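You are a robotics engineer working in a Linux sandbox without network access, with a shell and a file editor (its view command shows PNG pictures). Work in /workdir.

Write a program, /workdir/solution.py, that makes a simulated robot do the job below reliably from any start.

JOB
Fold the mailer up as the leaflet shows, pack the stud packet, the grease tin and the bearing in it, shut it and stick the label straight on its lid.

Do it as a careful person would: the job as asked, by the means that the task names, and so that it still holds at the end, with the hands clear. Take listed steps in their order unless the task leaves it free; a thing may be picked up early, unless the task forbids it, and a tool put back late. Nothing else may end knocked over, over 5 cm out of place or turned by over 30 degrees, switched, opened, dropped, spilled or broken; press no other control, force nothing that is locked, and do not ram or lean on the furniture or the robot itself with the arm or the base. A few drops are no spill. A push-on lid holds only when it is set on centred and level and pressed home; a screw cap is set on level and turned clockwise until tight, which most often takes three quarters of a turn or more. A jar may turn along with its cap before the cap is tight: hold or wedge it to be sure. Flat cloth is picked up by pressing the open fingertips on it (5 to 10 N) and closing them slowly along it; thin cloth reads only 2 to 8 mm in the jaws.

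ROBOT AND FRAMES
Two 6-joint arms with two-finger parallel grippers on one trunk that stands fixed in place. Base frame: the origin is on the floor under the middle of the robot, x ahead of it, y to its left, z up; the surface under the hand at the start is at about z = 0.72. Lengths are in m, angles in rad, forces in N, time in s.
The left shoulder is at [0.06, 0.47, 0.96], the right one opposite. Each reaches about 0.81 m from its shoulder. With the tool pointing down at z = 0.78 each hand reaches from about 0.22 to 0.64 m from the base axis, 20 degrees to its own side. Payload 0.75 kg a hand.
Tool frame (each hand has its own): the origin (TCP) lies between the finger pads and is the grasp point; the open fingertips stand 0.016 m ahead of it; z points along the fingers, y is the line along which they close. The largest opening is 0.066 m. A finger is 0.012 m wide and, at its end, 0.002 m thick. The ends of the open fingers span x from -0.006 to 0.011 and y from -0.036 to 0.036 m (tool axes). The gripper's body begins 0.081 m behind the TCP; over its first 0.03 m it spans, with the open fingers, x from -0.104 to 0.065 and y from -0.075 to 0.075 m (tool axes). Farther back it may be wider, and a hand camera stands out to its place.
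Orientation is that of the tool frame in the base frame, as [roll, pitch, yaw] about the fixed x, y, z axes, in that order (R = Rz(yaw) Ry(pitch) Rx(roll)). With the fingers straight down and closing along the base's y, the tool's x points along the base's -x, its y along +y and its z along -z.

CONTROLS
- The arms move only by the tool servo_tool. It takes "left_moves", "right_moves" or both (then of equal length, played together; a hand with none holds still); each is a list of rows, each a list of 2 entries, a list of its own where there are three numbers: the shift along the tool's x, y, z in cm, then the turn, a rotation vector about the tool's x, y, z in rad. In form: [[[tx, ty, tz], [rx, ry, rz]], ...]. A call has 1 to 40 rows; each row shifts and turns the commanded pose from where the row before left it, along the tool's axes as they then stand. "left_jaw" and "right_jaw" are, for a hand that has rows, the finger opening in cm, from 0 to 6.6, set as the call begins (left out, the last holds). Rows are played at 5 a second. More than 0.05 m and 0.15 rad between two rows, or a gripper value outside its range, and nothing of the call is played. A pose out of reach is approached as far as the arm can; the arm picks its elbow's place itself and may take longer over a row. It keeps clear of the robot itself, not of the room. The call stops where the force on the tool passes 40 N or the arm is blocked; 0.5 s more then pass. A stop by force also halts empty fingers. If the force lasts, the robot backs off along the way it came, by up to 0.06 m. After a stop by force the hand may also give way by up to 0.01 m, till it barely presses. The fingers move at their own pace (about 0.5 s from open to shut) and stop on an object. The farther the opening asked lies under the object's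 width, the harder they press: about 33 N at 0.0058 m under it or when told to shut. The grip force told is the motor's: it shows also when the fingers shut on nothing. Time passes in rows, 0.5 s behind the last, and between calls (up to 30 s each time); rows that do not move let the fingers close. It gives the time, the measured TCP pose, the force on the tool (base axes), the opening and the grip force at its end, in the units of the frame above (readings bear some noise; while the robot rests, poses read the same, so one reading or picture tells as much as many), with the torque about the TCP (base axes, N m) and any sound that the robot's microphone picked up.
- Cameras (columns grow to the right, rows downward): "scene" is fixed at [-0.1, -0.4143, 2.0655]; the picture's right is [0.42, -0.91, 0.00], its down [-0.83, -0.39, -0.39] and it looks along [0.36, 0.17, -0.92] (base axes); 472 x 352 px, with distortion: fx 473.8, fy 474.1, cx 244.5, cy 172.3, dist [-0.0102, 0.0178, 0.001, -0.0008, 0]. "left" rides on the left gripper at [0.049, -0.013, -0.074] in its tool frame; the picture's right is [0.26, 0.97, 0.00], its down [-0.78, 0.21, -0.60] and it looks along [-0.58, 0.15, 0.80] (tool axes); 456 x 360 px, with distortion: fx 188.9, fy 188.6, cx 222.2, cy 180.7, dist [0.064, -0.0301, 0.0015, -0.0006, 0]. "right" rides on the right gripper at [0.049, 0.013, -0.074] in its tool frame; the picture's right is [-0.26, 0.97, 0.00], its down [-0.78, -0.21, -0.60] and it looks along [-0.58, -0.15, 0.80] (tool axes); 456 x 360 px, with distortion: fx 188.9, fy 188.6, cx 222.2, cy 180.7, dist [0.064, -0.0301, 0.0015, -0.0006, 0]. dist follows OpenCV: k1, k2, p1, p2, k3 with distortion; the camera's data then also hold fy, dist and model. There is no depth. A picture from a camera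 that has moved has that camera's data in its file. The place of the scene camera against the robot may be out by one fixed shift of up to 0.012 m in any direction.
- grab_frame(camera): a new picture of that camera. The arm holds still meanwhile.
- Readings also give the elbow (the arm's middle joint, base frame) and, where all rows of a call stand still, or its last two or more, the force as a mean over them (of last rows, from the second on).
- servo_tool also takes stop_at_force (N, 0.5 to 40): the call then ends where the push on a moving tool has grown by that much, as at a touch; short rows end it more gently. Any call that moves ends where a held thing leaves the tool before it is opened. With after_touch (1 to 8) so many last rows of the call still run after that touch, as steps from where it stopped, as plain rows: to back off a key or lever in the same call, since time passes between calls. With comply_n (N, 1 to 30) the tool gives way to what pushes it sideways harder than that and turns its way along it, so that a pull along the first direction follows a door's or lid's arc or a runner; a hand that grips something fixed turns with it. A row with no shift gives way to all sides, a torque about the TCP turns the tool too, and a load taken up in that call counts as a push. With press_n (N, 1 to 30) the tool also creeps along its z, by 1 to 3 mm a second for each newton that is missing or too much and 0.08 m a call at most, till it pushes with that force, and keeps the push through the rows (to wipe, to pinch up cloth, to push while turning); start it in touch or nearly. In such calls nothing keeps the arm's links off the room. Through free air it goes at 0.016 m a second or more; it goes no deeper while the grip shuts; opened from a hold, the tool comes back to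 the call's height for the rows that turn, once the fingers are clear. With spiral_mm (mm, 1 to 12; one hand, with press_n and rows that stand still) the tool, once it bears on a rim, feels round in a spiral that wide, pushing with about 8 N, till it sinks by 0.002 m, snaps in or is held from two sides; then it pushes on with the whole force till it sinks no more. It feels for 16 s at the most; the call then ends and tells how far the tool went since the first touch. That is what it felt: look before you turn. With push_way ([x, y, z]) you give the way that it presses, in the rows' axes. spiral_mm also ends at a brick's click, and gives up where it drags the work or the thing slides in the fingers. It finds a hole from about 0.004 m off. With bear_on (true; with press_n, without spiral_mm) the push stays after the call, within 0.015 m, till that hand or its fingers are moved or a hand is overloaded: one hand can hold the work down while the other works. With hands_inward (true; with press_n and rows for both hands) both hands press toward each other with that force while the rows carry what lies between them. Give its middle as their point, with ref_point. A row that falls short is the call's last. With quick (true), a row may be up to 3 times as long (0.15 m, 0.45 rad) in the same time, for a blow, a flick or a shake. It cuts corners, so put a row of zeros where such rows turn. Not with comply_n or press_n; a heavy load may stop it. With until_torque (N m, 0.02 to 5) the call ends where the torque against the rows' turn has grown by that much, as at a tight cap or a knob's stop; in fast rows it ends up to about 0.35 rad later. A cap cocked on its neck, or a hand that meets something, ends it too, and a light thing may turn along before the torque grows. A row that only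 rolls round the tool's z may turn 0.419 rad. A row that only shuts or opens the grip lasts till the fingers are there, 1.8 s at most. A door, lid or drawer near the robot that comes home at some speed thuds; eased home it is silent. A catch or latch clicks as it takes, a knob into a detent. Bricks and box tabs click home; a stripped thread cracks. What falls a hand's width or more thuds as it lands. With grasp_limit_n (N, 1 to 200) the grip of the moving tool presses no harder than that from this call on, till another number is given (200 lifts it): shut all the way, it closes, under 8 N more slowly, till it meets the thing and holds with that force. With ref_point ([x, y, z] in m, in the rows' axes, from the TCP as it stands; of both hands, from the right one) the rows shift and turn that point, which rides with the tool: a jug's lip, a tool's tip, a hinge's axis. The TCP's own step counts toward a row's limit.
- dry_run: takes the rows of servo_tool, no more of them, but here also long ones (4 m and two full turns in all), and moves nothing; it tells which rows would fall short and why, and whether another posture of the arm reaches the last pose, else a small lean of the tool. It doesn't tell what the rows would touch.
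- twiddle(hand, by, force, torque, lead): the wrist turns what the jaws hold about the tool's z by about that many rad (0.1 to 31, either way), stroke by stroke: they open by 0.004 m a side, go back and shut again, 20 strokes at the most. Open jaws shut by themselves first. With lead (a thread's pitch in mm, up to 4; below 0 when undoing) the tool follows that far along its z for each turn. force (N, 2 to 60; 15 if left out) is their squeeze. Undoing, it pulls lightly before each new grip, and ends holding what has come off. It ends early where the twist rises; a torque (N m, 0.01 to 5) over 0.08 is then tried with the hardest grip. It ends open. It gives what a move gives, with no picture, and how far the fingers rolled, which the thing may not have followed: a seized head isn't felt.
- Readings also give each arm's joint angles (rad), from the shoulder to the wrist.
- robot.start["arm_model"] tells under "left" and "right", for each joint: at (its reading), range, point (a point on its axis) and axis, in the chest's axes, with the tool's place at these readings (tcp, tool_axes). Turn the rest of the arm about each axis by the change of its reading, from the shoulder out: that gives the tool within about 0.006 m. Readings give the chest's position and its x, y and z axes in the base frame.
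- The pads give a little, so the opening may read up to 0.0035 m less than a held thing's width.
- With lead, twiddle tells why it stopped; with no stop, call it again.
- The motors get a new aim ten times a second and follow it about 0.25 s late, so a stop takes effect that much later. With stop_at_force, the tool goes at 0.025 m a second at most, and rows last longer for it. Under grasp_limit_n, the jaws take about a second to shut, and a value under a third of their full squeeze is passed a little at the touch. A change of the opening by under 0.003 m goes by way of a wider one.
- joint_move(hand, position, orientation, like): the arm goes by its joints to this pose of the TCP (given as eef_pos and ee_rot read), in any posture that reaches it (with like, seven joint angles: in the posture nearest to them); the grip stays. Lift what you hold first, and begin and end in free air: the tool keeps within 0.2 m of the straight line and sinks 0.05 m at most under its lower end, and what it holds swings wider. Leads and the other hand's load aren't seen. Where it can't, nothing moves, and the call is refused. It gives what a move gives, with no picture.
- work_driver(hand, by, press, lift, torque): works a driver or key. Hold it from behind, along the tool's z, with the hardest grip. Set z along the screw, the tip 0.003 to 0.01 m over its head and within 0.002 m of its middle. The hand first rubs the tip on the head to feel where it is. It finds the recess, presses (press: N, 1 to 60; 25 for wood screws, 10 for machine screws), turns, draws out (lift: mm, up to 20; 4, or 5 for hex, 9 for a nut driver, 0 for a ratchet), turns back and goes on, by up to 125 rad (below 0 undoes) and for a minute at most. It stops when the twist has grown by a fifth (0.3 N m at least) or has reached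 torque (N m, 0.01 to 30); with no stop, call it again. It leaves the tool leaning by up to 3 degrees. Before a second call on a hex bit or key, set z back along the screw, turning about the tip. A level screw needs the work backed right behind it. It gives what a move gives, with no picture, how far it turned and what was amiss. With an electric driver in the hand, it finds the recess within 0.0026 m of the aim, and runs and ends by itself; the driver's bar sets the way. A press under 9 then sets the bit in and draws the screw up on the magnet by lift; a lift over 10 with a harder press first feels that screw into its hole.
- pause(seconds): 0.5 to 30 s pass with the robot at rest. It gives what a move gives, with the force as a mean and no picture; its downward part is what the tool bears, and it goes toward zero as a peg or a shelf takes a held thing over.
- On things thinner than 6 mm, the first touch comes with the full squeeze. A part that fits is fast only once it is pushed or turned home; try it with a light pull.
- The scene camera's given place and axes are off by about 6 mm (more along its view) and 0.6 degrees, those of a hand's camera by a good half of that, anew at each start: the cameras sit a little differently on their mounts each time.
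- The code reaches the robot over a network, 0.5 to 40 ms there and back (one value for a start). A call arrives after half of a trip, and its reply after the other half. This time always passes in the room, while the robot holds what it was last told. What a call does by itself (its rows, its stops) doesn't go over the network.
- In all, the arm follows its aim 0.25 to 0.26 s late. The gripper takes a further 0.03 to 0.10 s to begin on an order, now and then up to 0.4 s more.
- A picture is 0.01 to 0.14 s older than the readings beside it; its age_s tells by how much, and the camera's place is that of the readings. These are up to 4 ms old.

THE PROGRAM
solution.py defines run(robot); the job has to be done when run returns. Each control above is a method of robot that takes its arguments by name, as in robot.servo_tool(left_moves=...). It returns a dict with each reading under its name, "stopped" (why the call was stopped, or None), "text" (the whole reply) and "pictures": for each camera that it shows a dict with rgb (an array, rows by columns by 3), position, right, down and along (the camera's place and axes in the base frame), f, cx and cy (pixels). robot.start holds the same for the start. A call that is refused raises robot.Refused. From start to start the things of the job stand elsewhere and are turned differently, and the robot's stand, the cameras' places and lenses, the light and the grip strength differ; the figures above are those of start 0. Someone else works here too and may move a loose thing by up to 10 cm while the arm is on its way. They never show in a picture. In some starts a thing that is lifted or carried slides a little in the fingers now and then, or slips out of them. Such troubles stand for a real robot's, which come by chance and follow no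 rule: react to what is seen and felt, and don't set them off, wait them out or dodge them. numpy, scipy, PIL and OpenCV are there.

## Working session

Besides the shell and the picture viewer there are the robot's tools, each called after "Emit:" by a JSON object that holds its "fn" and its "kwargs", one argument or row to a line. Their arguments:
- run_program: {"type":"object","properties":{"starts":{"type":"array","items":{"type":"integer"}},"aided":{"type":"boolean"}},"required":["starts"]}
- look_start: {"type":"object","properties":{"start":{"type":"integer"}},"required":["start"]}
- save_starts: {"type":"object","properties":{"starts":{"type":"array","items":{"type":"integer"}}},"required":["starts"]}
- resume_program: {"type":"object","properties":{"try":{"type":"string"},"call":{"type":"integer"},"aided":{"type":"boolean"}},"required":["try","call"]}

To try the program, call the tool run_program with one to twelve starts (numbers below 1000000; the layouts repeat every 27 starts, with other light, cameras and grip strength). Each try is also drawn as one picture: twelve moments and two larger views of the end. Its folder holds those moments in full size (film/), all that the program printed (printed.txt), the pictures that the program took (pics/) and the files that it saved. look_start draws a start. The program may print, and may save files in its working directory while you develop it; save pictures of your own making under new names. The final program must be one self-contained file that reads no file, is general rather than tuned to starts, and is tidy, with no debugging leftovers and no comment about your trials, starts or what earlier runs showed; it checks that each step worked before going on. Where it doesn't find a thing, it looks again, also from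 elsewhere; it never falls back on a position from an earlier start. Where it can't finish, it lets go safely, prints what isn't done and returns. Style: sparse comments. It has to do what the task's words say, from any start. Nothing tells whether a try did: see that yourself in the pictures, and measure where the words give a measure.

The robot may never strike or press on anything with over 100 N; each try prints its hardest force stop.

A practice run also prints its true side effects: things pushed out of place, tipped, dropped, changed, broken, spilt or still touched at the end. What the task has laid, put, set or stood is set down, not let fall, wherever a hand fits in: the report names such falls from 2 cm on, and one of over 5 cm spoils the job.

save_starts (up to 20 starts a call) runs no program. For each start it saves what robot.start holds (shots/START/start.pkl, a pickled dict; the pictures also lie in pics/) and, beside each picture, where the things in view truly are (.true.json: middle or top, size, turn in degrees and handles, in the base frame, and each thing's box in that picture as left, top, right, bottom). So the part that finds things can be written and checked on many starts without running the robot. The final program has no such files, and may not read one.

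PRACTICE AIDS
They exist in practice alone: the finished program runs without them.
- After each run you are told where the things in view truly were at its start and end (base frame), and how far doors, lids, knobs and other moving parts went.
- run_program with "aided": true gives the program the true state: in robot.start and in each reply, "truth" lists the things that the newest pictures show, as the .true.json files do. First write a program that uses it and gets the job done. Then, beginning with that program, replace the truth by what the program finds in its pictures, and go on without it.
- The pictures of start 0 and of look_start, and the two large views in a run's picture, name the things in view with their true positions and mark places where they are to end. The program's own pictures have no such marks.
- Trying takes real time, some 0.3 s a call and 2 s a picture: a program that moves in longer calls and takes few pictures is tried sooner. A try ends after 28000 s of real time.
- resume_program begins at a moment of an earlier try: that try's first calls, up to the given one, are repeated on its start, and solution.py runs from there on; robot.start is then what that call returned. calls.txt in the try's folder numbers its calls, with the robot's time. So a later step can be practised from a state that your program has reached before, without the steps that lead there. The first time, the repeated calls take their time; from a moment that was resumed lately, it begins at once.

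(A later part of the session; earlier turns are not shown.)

```bash
cd /workdir && cat src/b_sight.py src/c_bench.py
```

```text
from a_core import *


def unit(vectors):
    return vectors / (np.linalg.norm(vectors, axis=-1, keepdims=True) + 1e-9)


def grid(xs, ys, z=0):
    x, y = np.meshgrid(xs, ys, indexing="ij")
    return np.dstack([x, y, np.full(x.shape, z)]).astype(float)


class Shot:
    """A picture, scaled so that the table reads (1, 1, 1), with the joint readings it was taken at."""

    def __init__(self, picture, arm=None):
        self.rgb = picture["rgb"].astype(np.float32)
        self.focal = np.array([picture["f"], picture.get("fy", picture["f"])])
        self.centre = np.array([picture["cx"], picture["cy"]])
        self.dist = np.array(picture.get("dist", np.zeros(5)), float)
        self.arm = arm
        self.given = camera_frame(picture)
        if arm:
            self.q = arm.solve(self.given @ inverse(arm.mount), arm.q, 0 * SPREAD)[0]
        table = self.rgb[self.cover([grid(np.linspace(200, 630, 9), np.linspace(-550, 450, 19))]) > 0]
        table = table[table[:, 0] > 1.04 * table[:, 2]]
        self.rgb /= np.median(table[table[:, 0] > 0.65 * np.percentile(table[:, 0], 95)], 0) if len(table) > 500 else (160, 150, 125)
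        card, other = card_or_other(self.rgb)[1:]
        self.card = card.astype(np.float32) - other

    def camera(self, errors=None):
        if not self.arm:
            return self.given
        errors = self.arm.errors if errors is None else errors
        return self.arm.tool(self.q, errors) @ nudge(errors[13:]) @ self.arm.mount

    def project(self, points, camera=None):
        x, y, z = np.moveaxis(carry(inverse(self.camera() if camera is None else camera), points), -1, 0)
        x, y = x / np.maximum(z, 1), y / np.maximum(z, 1)
        k1, k2, p1, p2, k3 = self.dist
        r = np.minimum(x * x + y * y, 2.7)
        k = 1 + r * (k1 + r * (k2 + r * k3)) + 2 * np.clip(p1 * y + p2 * x, -0.1, 0.1)
        return np.stack([x * k + p2 * r, y * k + p1 * r], -1) * self.focal + self.centre

    def cover(self, bodies, camera=None):
        """The pixels that these convex bodies cover."""
        camera = self.camera() if camera is None else camera
        mask = np.zeros(self.rgb.shape[:2], np.float32)
        for body in bodies:
            pixels = self.project(body.reshape(-1, 3), camera)
            cv2.fillConvexPoly(mask, cv2.convexHull(np.int32(8 * pixels)), 1, shift=3)
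        return mask

    def edges(self, pixels, normals, width, classify):
        """Search along each normal for the edge that classify(colours) = (level, inside, outside) describes."""
        steps = np.arange(-width - 5, width + 5.1, 0.5)
        level, inside, outside = classify(sample(self.rgb, pixels[:, None] + normals[:, None] * steps[:, None]))
        slope = gaussian_filter1d(level, 1.5, axis=1, order=1)
        fits = (np.roll(inside, 5, 1) | np.roll(inside, 10, 1)) & np.roll(outside, -5, 1) & (np.abs(steps) <= width)
        rows, best = np.arange(len(pixels)), np.argmax(slope * fits, 1).clip(1)
        before, peak, after = (slope[rows, best + k] for k in (-1, 0, 1))
        found = fits[rows, best] & (peak > 0.015) & (peak >= before) & (peak >= after)
        offset = steps[best] + found * (before - after) / 4 / np.minimum(before - 2 * peak + after, -1e-9)
        return found, pixels + normals * offset[:, None]


def sample(image, pixels):
    rows = np.float32(pixels.reshape(len(pixels), -1, 2).clip(-9, 9999))
    return cv2.remap(image, rows, None, cv2.INTER_LINEAR).reshape(pixels.shape[:-1] + image.shape[2:])


def card_or_other(colours):
    red, blue = colours[..., 0], colours[..., 2]
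    return red, blue > 1.9 * red + 0.05, (blue < 1.5 * red) & (red > 0.5)


def outline_points(corners, step):
    """Points along an outline and the way that it runs at each."""
    points, ways = [], []
    for a, b in zip(corners, np.roll(corners, -1, 0)):
        length = np.linalg.norm(b - a)
        count = int(length / step)
        points += [a + (b - a) * (k + 0.5) / count for k in range(count)]
        ways += [(b - a) / length] * count
    return np.array(points), np.array(ways)


class Panel:
    """A convex piece of the blank; its first two corners lie on its hinge."""

    def __init__(self, parent, corners, flip=(1, 1)):
        self.parent = parent
        self.corners = np.c_[np.array(corners) * flip, np.full(len(corners), 1.5)]
        self.axis = unit(self.corners[1] - self.corners[0]) * np.prod(flip)
        self.body = np.r_[self.corners - 1.5 * Z, self.corners + 1.5 * Z]
        self.points, self.ways = outline_points(self.corners, 5)


def blank():
    def strip(near, far, half, far_half):
        return [(near, half), (near, -half), (far, -far_half), (far, far_half)]

    ear = [(85, 110), (85, 55), (131, 55), (131, 94), (107.4, 107.5)]
    wing = [(77, 204), (77, 114), (90, 116.8), (102.8, 125), (116.5, 139.2), (128, 156), (128, 185.6)]
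    tuck = [(71.6, 212.7), (71.5, 247.4), (65.7, 259), (53.3, 265)]
    panels = {
        "base": Panel(None, strip(-88.2, 88.2, 51.5, 51.5)),
        "front": Panel("base", [(-85, 51.5), (85, 51.5), (85, 111.5), (-85, 111.5)], (1, -1)),
        "back": Panel("base", [(-85, 51.5), (85, 51.5), (85, 112.4), (-85, 112.4)]),
        "lid": Panel("back", [(-77, 112.4), (77, 112.4), (77, 212.7), (-77, 212.7)]),
        "tuck": Panel("lid", [(-71.6, 212.7)] + tuck + [(-u, v) for u, v in tuck[:0:-1]]),
    }
    for side in (1, -1):
        panels["front ear", side] = Panel("front", ear, (side, -1))
        panels["back ear", side] = Panel("back", ear, (side, 1))
        panels["wing", side] = Panel("lid", wing, (side, 1))
        panels["outer", side] = Panel("base", strip(88.2, 149.3, 52.3, 52.3), (side, 1))
        panels["top", side] = Panel(("outer", side), strip(149.3, 156.1, 48.4, 48.1), (side, 1))
        panels["inner", side] = Panel(("top", side), strip(156.1, 215, 48.1, 45), (side, 1))
    return panels


PANELS = blank()


class Mailer:
    """Where the mailer lies and how far each hinge is folded."""

    def __init__(self, place):
        self.place = np.array(place, float)
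        self.folds = dict.fromkeys(PANELS, 0.0)
        self.fixed = set()

    def fix(self, folds):
        self.folds.update(folds)
        self.fixed |= set(folds)

    def lifted(self, name):
        return dict(zip(PANELS, self.bodies()))[name][:, 2].max() > 9.5

    def frames(self, place=None, folds=()):
        folds = {**self.folds, **dict(folds)}
        frames = {None: flat(*(self.place if place is None else place))}
        for name, panel in PANELS.items():
            frames[name] = frames[panel.parent] @ swing(panel.corners[0], panel.axis, folds[name])
        return np.array([frames[name] for name in PANELS])

    def bodies(self, folds=()):
        return [carry(a, panel.body) for a, panel in zip(self.frames(folds=folds), PANELS.values())]

    def hunt(self, shots, span, angle, step=8):
        """Try places all round and take the one at which the most card is seen."""
        inner = [carry(a, panel.points[::5] * 0.85 + panel.corners.mean(0) * 0.15) for a, panel in zip(self.frames((0, 0, 0)), PANELS.values())]
        shifts = grid(*[np.arange(-span, span + 1, step)] * 2).reshape(-1, 1, 3)
        best = -np.inf
        x, y, middle = self.place
        for yaw in middle + np.arange(-angle, angle + 1, step / 2):
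            points = carry(flat(x, y, yaw), np.vstack(inner)) + shifts
            scores = sum(sample(shot.card, shot.project(points)).sum(1) for shot in shots) - np.abs(shifts).sum((1, 2)) / 100
            if scores.max() > best:
                best, self.place = scores.max(), shifts[scores.argmax(), 0] + (x, y, yaw)

    def gauge(self, shots, options):
        """Of these sets of hinge angles, take the one that suits the card in the pictures best."""
        def score(folds):
            bodies = self.bodies(folds)
            return sum((shot.card * shot.cover(bodies)).sum() for shot in shots) - sum(abs(folds[name] - self.folds[name]) for name in folds)
        self.folds.update(max(options, key=score))

    def outline(self, shot, camera, width):
        """The silhouette as (panel, point, pixel at which it is seen, normal), and how much of it was missed."""
        mask, parts = shot.cover(self.bodies(), camera), []
        for index, (a, panel) in enumerate(zip(self.frames(), PANELS.values())):
            eye = inverse(a) @ camera
            pixels = shot.project(panel.points, eye)
            normals = unit(shot.project(panel.points + panel.ways, eye) - pixels)[:, ::-1] * (1, -1)
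            normals *= np.sign(((pixels - shot.project(panel.points * 0.9 + panel.corners.mean(0) * 0.1, eye)) * normals).sum(1))[:, None]
            points = panel.points + 1.5 * Z * np.sign(((shot.project(panel.points + Z, eye) - pixels) * normals).sum(1))[:, None]
            parts.append((np.full(len(points), index), points, shot.project(points, eye), normals))
        panels, points, pixels, normals = map(np.concatenate, zip(*parts))
        free = (sample(mask, pixels + 2.5 * normals) + sample(mask, pixels + 5 * normals)) == 0
        found, seen = shot.edges(pixels, normals, width, card_or_other)
        missed = free & ~found & (sample(shot.card, pixels + 5 * normals) * sample(shot.card, pixels - 5 * normals) > 0.5)
        return [part[free & found] for part in (panels, points, seen, normals)], missed.sum()

    def fit(self, shots, names):
        """Refine the place and the hinges named. Tells the share of the silhouette that agrees."""
        guess = state = np.r_[self.place, [self.folds[name] for name in names]]
        spread = np.r_[20, 20, 10, [10] * len(names)]
        cameras = [shot.camera() for shot in shots]

        def misfit(state):
            frames = self.frames(state[:3], zip(names, state[3:]))
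            return np.concatenate([offsets(shot, camera, frames, seen) for shot, camera, (seen, _) in zip(shots, cameras, outlines)])

        for width in (14, 9, 5, 3):
            outlines = [self.outline(shot, camera, width) for shot, camera in zip(shots, cameras)]
            state = least_squares(lambda s: np.r_[softened(misfit(s), width / 4), 3 * (s - guess) / spread], state, max_nfev=8).x
            self.place = state[:3]
            self.folds.update(zip(names, state[3:]))
        misses = np.abs(misfit(state))
        return np.sum(misses < 2) / (len(misses) + sum(missed for _, missed in outlines) + 10)

    def sighting(self, shot, widths):
        """Where the camera stood against the mailer and a weight for it, or None where the outline doesn't fit."""
        first, frames, change = shot.camera(), self.frames(), np.zeros(6)
        spread = np.repeat([30, 0.1], 3)
        for width in widths:
            seen, missed = self.outline(shot, first @ nudge(change), width)
            fit = least_squares(lambda c: np.r_[softened(offsets(shot, first @ nudge(c), frames, seen), max(0.4, width / 6)), c / spread], change, x_scale=spread, max_nfev=15)
            change = fit.x
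        camera = first @ nudge(change)
        good = np.sum(np.abs(offsets(shot, camera, frames, seen)) < 1)
        if good < max(60, 0.75 * (len(seen[0]) + missed)):
            return None
        doubt = np.linalg.inv(fit.jac.T @ fit.jac) + np.diag(np.repeat([0.3, 0.001], 3) ** 2)
        return inverse(flat(*self.place)) @ camera, np.linalg.cholesky(np.linalg.inv(doubt)).T


def offsets(shot, camera, frames, outline):
    panels, points, seen, normals = outline
    world = np.einsum("nij,nj->ni", frames[panels, :3, :3], points) + frames[panels, :3, 3]
    return ((shot.project(world, camera) - seen) * normals).sum(1)


def softened(misses, scale):
    return np.sign(misses) * scale * np.sqrt(np.log1p((misses / scale) ** 2))


def green(colours):
    over_red, under_blue = np.moveaxis(np.diff(colours), -1, 0)
    return (over_red > np.minimum(0.03 + colours[..., 0] / 4, 0.12)) & (over_red > under_blue)


def orange(colours):
    return colours[..., 0] > 1.6 * colours[..., 2] + 0.08


def white(colours):
    red, blue = colours[..., 0], colours[..., 2]
    return cv2.morphologyEx(np.uint8((blue > 1.08 * red) & (blue < 1.5 * red) & (blue > 0.62)), cv2.MORPH_CLOSE, np.ones((5, 5)))


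def slate(colours):
    red, blue = colours[..., 0], colours[..., 2]
    return (blue > 1.2 * red) & (blue < 2.2 * red) & (red < 0.62 * cv2.dilate(red, np.ones((45, 45))))


def grooves(colours):
    return cv2.morphologyEx(np.log(colours.sum(-1) + 0.2), cv2.MORPH_BLACKHAT, np.ones((5, 5))) > 0.13


def patch(u, v, half_u, half_v):
    return (np.abs(u) < half_u) & (np.abs(v) < half_v)


def ring(u, v, inner, outer):
    return (np.hypot(u, v) >= inner) & (np.hypot(u, v) < outer)


# How each thing looks from above: a feature, where it shows and where it doesn't.
LOOKS = {
    "grease tin": lambda u, v: [(green, ring(u, v, 0, 22.5), ring(u, v, 23, 29))],
    "bearing": lambda u, v: [(grooves, ring(u, v, 11, 14), ring(u, v, 15.5, 19))],
    "stud packet": lambda u, v: [(orange, patch(u, v - 13.5, 35, 4.5), patch(u, v - 13.5, 42, 11)), (white, patch(u, v + 4, 32, 10), patch(u, v - 30, 32, 8))],
    "label": lambda u, v: [(white, patch(u, v, 25, 37.5), patch(u, v + 34, 34, 12)), (slate, patch(u, v - 35, 50, 43), patch(u, v - 12, 25, 25))],
    "peeled label": lambda u, v: [(white, patch(u, v, 25, 37.5), patch(u, v, 36, 52))],
}
YAWS = {"stud packet": range(0, 360, 4), "label": range(-270, 90, 6), "peeled label": range(-30, 31, 3)}


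def spot(shot, name, xs, ys, plane):
    """How well the thing shows within these bounds on a plane, from 0 to 1, and its (x, y, yaw)."""
    step, rim = 1.5, 64
    points = grid(*[np.arange(low - rim * step, high + rim * step, step) for low, high in (xs, ys)])
    colours = sample(shot.rgb, shot.project(carry(plane, points)))
    around = grid(*[step * np.arange(-rim, rim + 1)] * 2)
    features = {feature: np.float32(feature(colours)) for feature, *_ in LOOKS[name](0, 0)}
    best = -1, None
    for yaw in YAWS.get(name, [0]):
        scores = 1
        for feature, shows, hides in LOOKS[name](around[..., :2] @ heading(yaw), around[..., :2] @ heading(yaw + 90)):
            shows, hides = (shows & ~hides, hides) if shows.sum() > hides.sum() and not (hides & ~shows).any() else (shows, hides & ~shows)
            match = cv2.filter2D(features[feature], -1, np.float32(shows / shows.sum() - hides / hides.sum()))
            scores = scores * match[rim:-rim, rim:-rim].clip(0) ** (1 / len(features))
        if scores.max() > best[0]:
            best = scores.max(), np.r_[points[rim:-rim, rim:-rim].reshape(-1, 3)[scores.argmax(), :2], yaw]
    return best


def fit_label(shot, place, plane):
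    """The label's place and height over a plane by its outline, and the share of that outline which was seen."""
    camera = inverse(plane) @ shot.camera()
    points, ways = outline_points(np.array([(-25, -37.5, 0), (25, -37.5, 0), (25, 37.5, 0), (-25, 37.5, 0)]), 2.5)

    def pixels(state, points):
        return shot.project(carry(flat(*state[:3]), points) + state[3] * Z, camera)

    def classify(colours):
        blue = colours[..., 2]
        return -blue - colours[..., 0] / 2, (blue > 0.6) & (blue > 1.05 * colours[..., 0]), blue > 0.25

    state = guess = np.r_[place, 0]
    for width in (10, 6, 3, 2):
        at = pixels(state, points)
        normals = unit(pixels(state, points + ways) - at)[:, ::-1] * (-1, 1)
        found, seen = shot.edges(at, normals, width, classify)
        fit = least_squares(lambda s: np.r_[((pixels(s, points) - seen) * normals)[found].sum(1), (s - guess) / 20], state, loss="cauchy", f_scale=width / 6)
        state = fit.x
    return state[:3], state[3], np.sum(np.abs(fit.fun[:-4]) < 0.7) / len(points)


def stand_edge(shots):
    """The x at which the front edge of the robot's own stand is seen."""
    def classify(colours):
        red, blue = colours[..., 0], colours[..., 2]
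        return -np.log(red + blue + 0.1), (blue > 1.1 * red) & (blue < 1.7 * red), blue < 0.5

    points, xs = grid([STAND_X], np.arange(-330, 331, 10), STAND_Z)[0], [STAND_X]
    for shot in shots:
        if 40 < shot.camera()[0, 3] - STAND_X < 2.2 * (shot.camera()[2, 3] - STAND_Z):
            at = shot.project(points)
            normals = unit(shot.project(points + V) - at)[:, ::-1] * (-1, 1)
            found, seen = shot.edges(at, normals, 16, classify)
            xs += list(STAND_X + ((seen - at) * normals).sum(1)[found] / ((shot.project(points + U) - at) * normals).sum(1)[found])
    return np.median(xs)
from b_sight import *

VIEWS = [(220, 20, 140, -50, 20, 70), (70, -50, 190, -30, -20, 80), (120, -20, 60, -40, -30, 110), (130, -50, 120, -40, 0, 220),
         (160, 20, 80, -50, -30, 210), (210, 0, 80, 0, 30, 210), (140, 120, 130, 0, 10, 260), (180, 100, 170, 20, 20, 190)]
WATCH, FROM_FRONT, FROM_LOW = (190, 0, 150, -20, 0, 180), (120, -70, 170, -14, 12, 140), (180, 0, 100, -68, 0, 180)
HEIGHTS = {"label": 75}
STAND = np.vstack([grid([x], np.arange(-700, 701, 10), z)[0] for x, z in [(STAND_X - 15 * k, STAND_Z) for k in range(6)] + [(STAND_X, z) for z in (53, 73, 93)]])


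class Bench(Hands):
    """The hands with their cameras, and what is known of the things on the table."""

    def __init__(self, robot):
        super().__init__(robot)
        self.mailer = Mailer((330, -100, -90))
        self.station = np.array([384.0, 50, -90])
        self.places, self.sightings, self.things = [], [], {}

    def shoot(self, *arms):
        self.move({arm: [arm.aim] * 2 for arm in arms})
        return [Shot(self.robot.grab_frame(camera=arm.name)["pictures"][arm.name], arm) for arm in arms]

    def work(self, paths, pace=30, jaws=None, place=None, **options):
        """Follow paths in the mailer's axes. They are written for the right hand; the left takes their mirror image."""
        place = self.mailer.place if place is None else place
        self.move({arm: [placed(place, p if arm is self.right else mirrored(p)) for p in poses(path)] for arm, path in paths.items()}, pace, jaws, **options)

    def go(self, arm, path, pace=30, jaw=None, **options):
        self.work({arm: path}, pace, None if jaw is None else {arm: jaw}, **options)

    def both(self, path, pace=30, jaw=None, **options):
        self.work(dict.fromkeys(self.arms, path), pace, None if jaw is None else dict.fromkeys(self.arms, jaw), **options)

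    def grip(self, arm, opening, limit=200):
        self.move({}, jaws={arm: opening}, grasp_limit_n=limit)

    def wait(self, seconds):
        self.call("pause", seconds=seconds)

    def adjust(self, sightings):
        """Fit the arms' errors and the blank's places to the sightings."""
        count = len(SPREAD)

        def unpack(state):
            return dict(zip(self.arms, state[:2 * count].reshape(2, -1) * SPREAD)), state[2 * count:].reshape(-1, 3)

        def misfit(state):
            errors, places = unpack(state)
            misses = []
            for shot, series, camera, weight in sightings:
                a = inverse(flat(*places[series]) @ camera) @ shot.camera(errors[shot.arm])
                misses.append(weight @ np.r_[a[:3, 3], turn_of(a[:3, :3])])
            return np.r_[np.ravel(misses), state[:2 * count]]

        state = np.r_[self.left.errors / SPREAD, self.right.errors / SPREAD, np.ravel(self.places)]
        for scale in (30, 3):
            state = least_squares(misfit, state, loss="soft_l1", f_scale=scale, x_scale="jac", max_nfev=15).x
        errors, places = unpack(state)
        self.places, self.mailer.place = list(places), places[-1]
        for arm in self.arms:
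            arm.errors = errors[arm]
        return misfit(state)

    def align(self, shift):
        for arm in self.arms:
            arm.errors[6] += shift
        self.mailer.place = self.mailer.place + (shift, 0, 0)

    def calibrate(self, place, lift):
        """Picture the flat blank from many sides to learn where the hands truly are."""
        known = [arm.errors for arm in self.arms]
        for _ in range(3):
            shots = []
            for view in VIEWS:
                self.both(raised(view, lift), place=place)
                shots += self.shoot(*self.arms)
            self.mailer.hunt(shots[::3], 208, 180, 16)
            self.mailer.hunt(shots, 16, 8)
            series, rough = len(self.places), []
            self.places.append(self.mailer.place)
            for shot in shots:
                alone = Mailer(self.mailer.place)
                alone.hunt([shot], 54, 12, 6)
                rough.append((shot, alone.sighting(shot, (16, 10, 6, 3))))
            self.adjust(self.sightings + [(shot, series, *seen) for shot, seen in rough if seen])
            fine = [(shot, series, *seen) for shot in shots if (seen := self.mailer.sighting(shot, (5, 3, 3)))]
            if all(sum(shot.arm is arm for shot, *_ in fine) >= 5 for arm in self.arms):
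                self.sightings += fine
                self.adjust(self.sightings)
                self.align(STAND_X - stand_edge(shots))
                return
            self.left.errors, self.right.errors = known
        raise Failed("the flat mailer wasn't seen well enough")

    def begin(self):
        for arm in self.arms:
            self.anchor(arm, shifted(arm.aim, 0, 0, max(10, 240 - arm.aim[2])))
        self.both((220, 0, 260, 0, 0, 90), jaw=66, place=(320, -90, -90))
        self.calibrate((320, -90, -90), 60)

    def look(self, *hinges, among=({},), arms=None, views=()):
        """Find the mailer again, with the angles of its hinges; those named may be far from what was expected."""
        arms, mailer = arms or self.arms, self.mailer
        for span, lift in ((16, 0), (120, 0), (120, 70)):
            x, y, yaw = mailer.place
            place, shots = (np.clip(x, 280, 400), np.clip(y, -200, 200), yaw if abs(yaw + 90) < 15 else -90), []
            for view in (*views, WATCH):
                self.work(dict.fromkeys(arms, [raised(WATCH, lift), raised(view, lift)]), jaws=dict.fromkeys(arms, 66), place=place)
                shots += self.shoot(*arms)
            mailer.hunt(shots, span, span / 4)
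            mailer.gauge(shots, among)
            for hinge in hinges:
                mailer.gauge(shots, [{hinge: angle} for angle in range(-5, 126, 5)])
            if mailer.fit(shots, [name for name, angle in mailer.folds.items() if (angle or name in hinges) and name not in mailer.fixed]) > 0.6:
                return shots
        raise Failed("the mailer wasn't found")

    def notice(self, shot, name, xs, ys):
        score, place = spot(shot, name, xs, ys, frame(HEIGHTS.get(name, 17) * Z))
        if score > 0.7:
            self.things[name] = place
        return score > 0.7

    def notice_again(self, shot, name):
        return self.notice(shot, name, *(self.things[name][:2, None] + (-120, 120)))

    def survey(self, names, views, ys):
        """Look down from one place after another until all these things have been seen."""
        for x, y, z in views:
            arm = self.left if y > 0 else self.right
            self.travel(arm, (x, y, z, 0, 0, 0))
            shot, = self.shoot(arm)
            names = [name for name in names if not self.notice(shot, name, (STAND_X, WALL_X), np.clip((y - 250, y + 250), *ys))]
            if not names:
                return
        raise Failed(f"the {names[0]} wasn't found")

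    def route(self, arm, pose):
        """A path to the pose that passes over all that stands on the table."""
        top = max(np.vstack(self.mailer.bodies())[:, 2].max() + 20, 110)
        return [arm.drawn_in(backed(p, max(top - p[2], 0) / max(-pose_frame(p)[2, 2], 0.8))) for p in (arm.aim, pose)] + [full(pose)]

    def retire(self, arm):
        self.move({arm: self.route(arm, (330, -300 * arm.side, 200, 0, 0, 0))})

    def travel(self, arm, pose, jaw=66):
        other = self.other(arm)
        if other.side * other.aim[1] > -180 and arm.side * (pose[1] - other.aim[1]) > -300:
            self.retire(other)
        self.move({arm: self.route(arm, pose)}, jaws={arm: jaw})

    def recover(self):
        """Let go and draw both hands back into free air."""
        for arm in self.arms:
            with suppress(Failed):
                self.grip(arm, arm.opening + 14)
        for arm in self.arms:
            for way in (backed, raised):
                with suppress(Failed):
                    self.move({arm: arm.drawn_in(way(pushing(arm.aim, 0, 0, 0), np.clip(240 - arm.aim[2], 0, 50)))}, 12)
            with suppress(Failed):
                self.anchor(arm, arm.drawn_in(raised(arm.aim, 10)))

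    def achieve(self, what, step, done, tries=3):
        """Repeat a step until done() sees that it has worked."""
        for _ in range(tries):
            try:
                step()
            except Failed:
                self.recover()
            if done():
                return
        raise Failed(what)
```

```bash
cd /workdir && cat src/g_job.py dev1.py; cat mk.sh full.sh build.sh sd.sh lg.sh outs.sh; ls runs/073_start3 | head -50
```

```text
from f_label import *


class Job(Packer, Labeller):
    def prepare(self):
        self.begin()
        self.find_label()
        feeder = carry(flat(*self.things["label"]), (0, 45, 0))
        self.clear_table()
        self.look()
        self.bring_to(np.array([386, np.clip(feeder[1] + 420, 25, 80), -90]))
        self.calibrate(self.station, 0)

    def fold(self):
        self.raise_walls()
        self.fold_ears(self.right)
        self.fold_ears(self.left)
        self.lock_side(self.right, self.hold_ears)
        self.lock_side(self.left, self.hold_side)
        self.fold_flaps()


def run(robot):
    job = Job(robot)
    steps = {"making room": job.prepare, "folding": job.fold, "packing": job.pack, "shutting": job.shut, "labelling": job.label}
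    try:
        for name in list(steps):
            steps[name]()
            del steps[name]
    except Failed as reason:
        print(f"Not done: {', '.join(steps)} ({reason}).")
        job.recover()
    with suppress(Failed):
        job.both(raised(WATCH, 50), jaw=66, place=job.station)
"""dev harness: logging, truth comparison and checkpoints around the real classes"""
import sys,pickle,re,os,glob,json,traceback,time,importlib,copy; sys.path.insert(0,'/workdir/src')
TOP=sorted(glob.glob('/workdir/src/[a-z]_*.py'))[-1].split('/')[-1][:-3]
globals().update(vars(importlib.import_module(TOP))|{'__name__':'dev1'})
np.set_printoptions(suppress=True,precision=1,linewidth=200)
def f(v,d=0): return '('+' '.join(f'{x:z.{d}f}' for x in v)+')'
NAMES={'front':'front wall','back':'back wall','lid':'lid','tuck':'tuck flap'}
for s_,w_ in ((1,'right'),(-1,'left')):
    for k_,n_ in (('front ear','front ear'),('back ear','back ear'),('wing','lid wing'),('outer','outer wall'),('top','wall top'),('inner','inner wall')): NAMES[k_,s_]=w_+' '+n_
short=lambda n:''.join(w[0] for w in n.split())
Base=globals().get('Job',Folder)
class Tap:
    def __init__(s,robot): s.r=robot; s.start=robot.start; s.Refused=robot.Refused; s.n=0; s.T={}; s.new={}; s.note(robot.start)
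    def note(s,r): s.new={t['name']:t for t in r.get('truth',[])}; s.T.update(s.new); [t.update(n=s.n) for t in s.new.values()]
    def __getattr__(s,k):
        def call(**a):
            s.n+=1; r=getattr(s.r,k)(**a); s.note(r); return r
        return call
class Dev(Base):
    G=np.zeros(2); cheat=False
    def __init__(s,robot):
        sys.stdout=open('out.txt','w',buffering=1); s.log=open('log.txt','w',buffering=1); s.shown={}; tap=Tap(robot)
        if robot.start['time']<.5: super().__init__(tap)
        s.robot=tap
    def save(s,name):
        d={k:v for k,v in vars(s).items() if k not in ('robot','log','reply','last')}
        for sh,*_ in s.sightings: sh.rgb=sh.card=None
        print('ck',s.robot.n,name,file=s.log)
        pickle.dump((d,s.robot.n,s.robot.T),open(f'ck_{s.robot.n:04d}_{name}.pkl','wb'))
    def load(s,run,call):
        d,s.robot.n,T=pickle.load(open(glob.glob(f'/workdir/runs/{run}*/ck_{call:04d}_*.pkl')[0],'rb')); vars(s).update(d); s.reply=s.robot.start; s.robot.T={**T,**s.robot.T}; s.shown={}
    def say(s,*a): print(*a); print(*a,file=s.log)
    def true(s,n):
        t=s.robot.T.get(n); return np.r_[np.array(t['centre'][:2])*1000+s.G,t['yaw']] if t else np.full(3,np.nan)
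    def changes(s):
        o=[]
        if 'mailer' in s.robot.new:
            d=relative(s.mailer.place,np.r_[s.true('mailer')[:2],0,0,0,s.true('mailer')[2]])[[0,1,5]]; d[2]=wrap(d[2]); t=s.robot.T['mailer']['tilt']; o.append('M'+f(d)+(f't{t}' if t else ''))
        for n,t in sorted(s.robot.new.items()):
            if 'now' in t and n.startswith('mailer') and abs(t['now']-s.shown.get(n,0))>1.5: s.shown[n]=t['now']; o.append(short(n[7:])+f"={t['now']:.0f}")
        for n in WIDTHS:
            if (t:=s.robot.new.get(n)) and np.abs(np.subtract(p:=(*np.array(t['centre'])*1000,t['yaw']/2,t['tilt']),s.shown.get(n,0))).max()>3: s.shown[n]=p; o.append(n[:2]+f((*p[:2],p[2]-720,t['yaw']))+(f"t{t['tilt']}" if t['tilt'] else ''))
        return ' '.join(o)
    def call(s,control,**k):
        r=super().call(control,**k); B=s.mailer.place
        print(f"#{s.robot.n}",*[f"{a.name[0].upper()}{f(relative(B,a.aim)[:3])} e{f((relative(B,a.pose())-relative(B,a.aim))[:3])} F{f(a.force@flat(*B)[:3,:3])}"+(f" o{a.opening:.0f}" if .5<a.opening<65 else '') for a in s.arms if a.name+'_moves' in k],s.changes(),r.get('heard') or '',file=s.log)
        if r['stopped'] or 'short' in r['text']: s.say(f'  !#{s.robot.n}',(r['stopped'] or r['text'][r['text'].find('short')-60:])[:150])
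        return r
    def adjust(s,sg):
        r=super().adjust(sg); n=len(sg)*6; print('  adjust',len(sg),'rms',round(float(np.sqrt(np.mean(r[:n]**2))),2),'prior',round(float(np.sqrt(np.mean(r[n:]**2))),2),s.changes(),file=s.log); return r
    def calibrate(s,*a):
        super().calibrate(*a); s.G=np.nan_to_num(s.G+(s.mailer.place-s.true('mailer'))[:2]); s.say('cal',f(s.mailer.place,1),'gauge',f(s.G,1))
    def shoot(s,*a):
        r=super().shoot(*a); s.last=getattr(s,'last',[])[-5:]+r; return r
    def dump(s,kind,n,*extra):
        S=[copy.copy(x) for x in s.last[-n:]]
        for x in S: x.given=x.camera(); x.arm=None; x.rgb=np.float16(x.rgb); x.card=np.int8(x.card)
        pickle.dump((S,s.robot.T,set(s.robot.new),s.G,*extra),open(f'{kind}_{s.robot.n:04d}.pkl','wb'))
    def look(s,*h,**k):
        before=copy.deepcopy(s.mailer); m=s.mailer; SH.clear(); n0=s.robot.n
        try: r=super().look(*h,**k)
        except Failed:
            if not s.cheat: raise
            r=s.last
        finally:
            s.dump('look',len(k.get('arms') or s.arms)*(1+len(k.get('views',()))),before,h); T={n:t['now'] if (t:=s.robot.T.get('mailer '+w)) and t['n']>n0+1 else np.nan for n,w in NAMES.items()}; old=getattr(s,'told',dict.fromkeys(T,0)); s.told={n:m.folds[n] if np.isnan(T[n]) else T[n] for n in T}
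            s.say(f'look#{s.robot.n} t{s.reply["time"]:.0f}',f(SH,2),f(m.place),'e'+f(wrap(m.place-s.true('mailer'))),*[f'{short(NAMES[n])} {s.told[n]:.0f}'+'?'*int(np.isnan(T[n]))+(f'/{m.folds[n]:.0f}' if abs(T[n]-m.folds[n])>3 else '') for n in T if n in h or abs(T[n]-m.folds[n])>7 or abs(s.told[n]-old[n])>4])
        if s.cheat:
            m.folds.update({n:a for n,a in T.items() if abs(a-m.folds[n])>4})
            if np.abs(wrap(m.place-s.true('mailer'))).max()>3: m.place=s.true('mailer')
        s.save('look'); return r
    def notice(s,shot,name,*a):
        r=super().notice(shot,name,*a)
        if r:
            e=wrap(s.things[name]-s.true(name))[:3 if name in YAWS else 2]; print('notice',name,f(s.things[name]),f(e),f(SC[-1:],2),file=s.log)
            if np.abs(e).max()>15: s.say('  notice',name,f(s.things[name]),'e',f(e))
        return r
    def peek(s): s.robot.grab_frame(camera='right')
    def glance(s,arm):
        r=super().glance(arm)
        if arm.aim[2]<50: s.dump('low',1,s.things,arm.aim)
        return r
    def close_in(s,arm,n,g):
        r=super().close_in(arm,n,g)
        if not r: s.say(f'  again#{s.robot.n}',n,f(s.things[n]))
        return r
    def rel(s,n):
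        t=s.robot.T.get(n)
        return n[:2]+f(relative(s.true('mailer'),np.r_[s.true(n)[:2],t['centre'][2]*1000-720,0,0,t['yaw']])[[0,1,2,5]])+(f"t{t['tilt']}" if t['tilt'] else '') if t else ''
    def packed(s,n):
        r=super().packed(n); s.say('  packed',n,r,*[s.rel(k) for k in WIDTHS]); return r
    def label_on(s,p):
        r=super().label_on(p); s.dump('label',1,p,s.mailer); s.say(f'label#{s.robot.n}',r,s.rel('label'),s.robot.T.get('label',{}).get('foot_top_z','')); return r
    def park(s,n):
        super().park(n); s.say(f'  parked#{s.robot.n}',n,f(s.things[n])); s.save('park')
    def recover(s):
        e=sys.exc_info()[1]; s.say(f'RECOVER#{s.robot.n}',repr(e)[:150],[x.name+':'+str(x.lineno) for x in traceback.extract_tb(e.__traceback__) if x.name not in ('go','work','move','achieve','<lambda>')] if e else ''); super().recover()
SH=[]; Mailer.fixed=frozenset()
def _spy(cls,name,fn):
    old=getattr(cls,name)
    def new(*a,**k): r=old(*a,**k); fn(r); return r
    setattr(cls,name,new)
_spy(Mailer,'fit',SH.append)
import c_bench; SC=[]; _spy(c_bench,'spot',lambda r:SC.append(r[0]))
def guarded(fn):
    def run(robot):
        g=Dev(robot)
        try: fn(g)
        except Exception as e: g.say('EXC',repr(e),[(x.name,x.lineno) for x in traceback.extract_tb(e.__traceback__)][1:])
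    return run
#!/bin/bash
printf "import sys; sys.path.insert(0,'/workdir')\nfrom dev1 import *\n@guarded\ndef run(g):\n    $1\n" > /workdir/solution.py
#!/bin/bash
/workdir/mk.sh "g.prepare(); g.fold(); g.pack(); g.shut(); g.label(); g.look(); g.say('DONE')"
#!/bin/bash
cd /workdir && python3 - <<'P'
import glob,re
parts=[re.sub(r'^from \w_\w+ import \*\n| *self.peek\(.*\n','',open(f).read()).strip('\n') for f in sorted(glob.glob('src/[a-z]_*.py'))]
open('solution.py','w').write('\n\n\n'.join(parts)+'\n')
P
wc -l solution.py
#!/bin/bash
# sd.sh RUN_start 'regex of first line' lines : compact log from the first match on
grep -A400 -m${M:-1} -E "$2" /workdir/runs/$1/log.txt | grep -v "^ck\|^notice\|(-*1[89][0-9] -*[0-9]* 1[05]0)\|120 -70 170" | sed -E 's/ (gr|be|st)\([^)]*\)(t[0-9]+)?//g; s/ t[0-9]+ \([0-9. ]*\)//; s/ M\(-?[01] -?[01] -?[01]\)//' | cut -c1-${W:-120} | head -$3
#!/bin/bash
# lg.sh RUN_START first last
awk -v a=$2 -v b=$3 '{ if (match($0,/^#[0-9]+/)) n=substr($0,2,RLENGTH-1)+0; if (n>=a && n<=b) print }' /workdir/runs/$1/log.txt | cut -c1-${W:-170}
#!/bin/bash
# outs.sh [starts...]: out.txt of the newest run
n=${R:-$(ls /workdir/runs | tail -1 | cut -d_ -f1)}
for d in $([ -z "$1" ] && ls -dv /workdir/runs/${n}_* || for s in "$@"; do echo /workdir/runs/${n}_start$s; done); do echo "== $(basename $d)"; grep -E "${G:-.}" $d/out.txt | tail -${N:-99} | cut -c1-${W:-200}; done
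calls.txt
ck_0057_park.pkl
ck_0081_park.pkl
ck_0097_park.pkl
ck_0101_look.pkl
ck_0109_look.pkl
ck_0117_look.pkl
ck_0164_look.pkl
ck_0177_look.pkl
ck_0186_look.pkl
ck_0201_look.pkl
ck_0223_look.pkl
ck_0232_look.pkl
ck_0250_look.pkl
ck_0268_look.pkl
ck_0283_look.pkl
ck_0291_look.pkl
ck_0295_look.pkl
ck_0299_look.pkl
ck_0308_look.pkl
ck_0336_look.pkl
ck_0351_look.pkl
ck_0357_look.pkl
ck_0366_look.pkl
ck_0394_look.pkl
ck_0403_look.pkl
ck_0427_look.pkl
ck_0447_look.pkl
ck_0467_look.pkl
ck_0494_look.pkl
ck_0520_look.pkl
ck_0545_look.pkl
ck_0557_look.pkl
ck_0593_look.pkl
ck_0628_look.pkl
ck_0663_look.pkl
ck_0698_look.pkl
film
film.png
log.txt
look_0101.pkl
look_0109.pkl
look_0117.pkl
look_0164.pkl
look_0177.pkl
look_0186.pkl
look_0201.pkl
look_0223.pkl
look_0232.pkl
look_0250.pkl
```

```bash
cd /workdir && R=073 N=9 ./outs.sh 3 14 18 24; ./lg.sh 073_start3 545 593 | grep -v "^ck"
```

```text
== 073_start3
  packed bearing True gr(26 29 11 233) be(24 -15 11 -33) st(-198 213 8 151)
look#545 t982 (0.84) (377 50 -89) e(0 1 0)
  packed stud packet True gr(26 29 11 233) be(24 -15 11 -33) st(-26 1 11 93)
look#557 t1007 (0.94) (374 50 -87) e(0 0 0) bw 91? l 17? tf 64?
look#593 t1058 (0.96) (385 52 -89) e(-1 0 0) l 53? tf 49?
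look#628 t1107 (0.95) (399 51 -92) e(0 0 0) l 53? tf 49?
look#663 t1154 (0.97) (414 50 -96) e(-1 0 0) l 53? tf 49?
look#698 t1202 (0.97) (431 47 -101) e(0 0 0) l 53? tf 50?
EXC Failed("the lid doesn't stay shut") [('run', 5), ('shut', 467), ('achieve', 173)]
== 073_start14
  packed bearing True gr(28 27 11 144) be(24 -19 11 201) st(-204 208 8 114)
look#538 t970 (0.83) (381 48 -92) e(0 0 0)
  packed stud packet True gr(27 28 11 145) be(25 -18 11 202) st(-27 -2 11 88)
look#550 t994 (0.96) (381 49 -91) e(0 1 1) bw 92? l 18? tf 64?
look#587 t1045 (0.96) (397 48 -96) e(0 0 0) l 54? tf 33?
look#620 t1090 (0.97) (407 46 -97) e(0 0 0) l 54? tf 35?
look#654 t1137 (0.97) (417 45 -97) e(0 0 0) l 54? tf 35?
look#689 t1184 (0.96) (427 45 -97) e(-1 0 0) l 53? tf 36?
EXC Failed("the lid doesn't stay shut") [('run', 5), ('shut', 467), ('achieve', 173)]
== 073_start18
  packed bearing True gr(20 25 11 12) be(21 -23 11 271) st(-284 149 8 150)
look#552 t986 (0.87) (397 47 -96) e(-1 0 0)
  packed stud packet True gr(20 25 11 12) be(21 -23 11 271) st(-32 -5 11 91)
look#564 t1010 (0.94) (398 47 -96) e(-1 0 0) bw 91? l 20? tf 63?
look#600 t1060 (0.97) (408 47 -98) e(0 -1 0) l 54? tf 47?
look#636 t1107 (0.95) (432 42 -102) e(-1 0 0) l 53? tf 49?
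look#673 t1157 (0.97) (452 36 -106) e(-1 0 0) l 53? tf 49?
look#709 t1204 (0.95) (470 30 -110) e(0 0 0) l 52? tf 46
EXC Failed("the lid doesn't stay shut") [('run', 5), ('shut', 467), ('achieve', 173)]
== 073_start24
look#565 t1023 (0.78) (377 50 -91) e(-1 0 0)
  packed stud packet True gr(28 27 11 11) be(22 -19 11 182) st(-29 -5 11 96)
look#577 t1048 (0.97) (374 50 -90) e(0 -1 -1) bw 91? l 18? tf 63?
look#614 t1100 (0.97) (385 52 -92) e(0 -1 0) l 89? tf 87?
label#634 [-0.6  0.2 -1.7] la(21 0 77 -2)t24 [0.785, 0.809]
label#646 [ 1.   1.1 -0.9] la(22 0 62 0)t3 [0.78, 0.784]
label#667 [ 1.3  1.  -0.9] la(23 0 62 0)t3 [0.78, 0.784]
look#671 t1199 (0.98) (385 52 -92) e(0 0 0) rwt 94/88 riw 86
DONE
#546 L(-8 82 175) e(3 -4 0) F(-3 -7 2) o29 M(1 0 0) 
#547 L(-8 -13 134) e(1 -2 -3) F(2 4 1) o29 M(0 -1 1) bw=91 l=39 tf=78 
#548 L(-8 37 160) e(2 0 1) F(-2 -6 2) o29 M(0 -3 2) l=17 tf=62 st(372 76 11 6) 
#549 L(-158 57 178) e(1 0 -1) F(2 6 -3) o29 M(0 -3 2) 
#550 L(-180 0 100) e(2 -1 -1) F(0 -3 3) R(180 0 100) e(1 0 -1) F(-1 0 2) M(0 -3 2) 
#551 L(-180 0 100) e(2 -1 -1) F(0 -2 2) R(180 0 100) e(1 0 -1) F(-1 1 2) M(0 -3 2) 
#554 L(-190 0 150) e(1 -1 0) F(0 0 -3) R(190 0 150) e(0 0 1) F(3 -4 1) M(0 -3 2) 
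#555 L(-190 0 150) e(1 -1 1) F(0 0 -2) R(190 0 150) e(0 0 1) F(3 -3 0) M(0 -3 2) 
look#557 t1007 (0.94) (374 50 -87) e(0 0 0) bw 91? l 17? tf 64?
#558 L(-8 32 167) e(2 -3 -2) F(-4 -5 1) M(0 0 0) 
#559 L(-8 13 128) e(1 -2 -1) F(4 4 0) M(0 0 0) l=24 tf=87 
#561 L(-8 11 119) e(2 -7 -3) F(2 2 1) o55 M(0 1 0) l=34 tf=106 
#562 L(-8 11 119) e(2 -5 -2) F(0 -2 1) o54 M(0 4 -1) st(377 76 11 5) 
#563 L(-8 11 119) e(2 -1 1) F(2 0 0) o54 M(0 6 -1) l=31 
#565 L(-8 2 111) e(-1 3 0) F(3 4 2) o55 M(-2 12 -2) l=41 tf=103 gr(409 25 11 144) be(366 27 11 -123) st(384 78 11 3) 
#566 L(-8 2 111) e(-1 3 -1) F(2 4 0) o55 M(-2 12 -2) 
#568 L(-8 -6 101) e(-1 3 -1) F(3 6 1) o55 M(-2 12 -2) l=51 
#569 L(-8 -6 101) e(-1 2 -1) F(4 5 0) o55 M(-2 12 -2) tf=101 
#571 L(-8 -12 90) e(-1 1 1) F(2 3 2) o55 M(-2 12 -2) l=59 tf=98 
#573 L(-8 -16 78) e(-1 -1 -1) F(0 0 6) o55 M(-2 12 -2) l=71 tf=91 
#575 L(-8 -21 89) e(-3 -4 -9) F(-3 -3 4) M(-2 12 -2) l=82 tf=62 
#577 L(-8 -23 81) e(-2 -1 -5) F(0 2 9) M(-2 12 -2) l=86 tf=53 
#579 L(-8 -24 73) e(-1 0 2) F(-2 -1 19) M(-2 12 -2) tf=45 
#581 L(-8 -24 73) e(-1 0 2) F(0 1 25) M(-2 12 -2) tf=41 
#583 M(-2 12 -2) fw=91 tf=33 
#584 L(-8 -24 93) e(0 -2 0) F(3 2 -3) M(-2 12 -2) l=70 tf=48 
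#585 L(-138 -24 153) e(2 0 -1) F(2 3 -2) M(-2 12 -2) l=54 
#586 L(-180 0 100) e(1 -2 -1) F(-1 -3 2) R(180 0 100) e(0 0 -1) F(0 1 2) M(-2 12 -2) 
#587 L(-180 0 100) e(2 -2 0) F(0 -3 2) R(180 0 100) e(0 0 -1) F(0 0 1) M(-2 12 -2) 
#590 L(-190 0 150) e(1 -2 1) F(-2 0 -3) R(190 0 150) e(0 0 1) F(3 -4 0) M(-2 12 -2) 
#591 L(-190 0 150) e(1 -2 2) F(-1 0 -3) R(190 0 150) e(0 0 1) F(4 -4 -1) M(-2 12 -2) 
look#593 t1058 (0.96) (385 52 -89) e(-1 0 0) l 53? tf 49?
```

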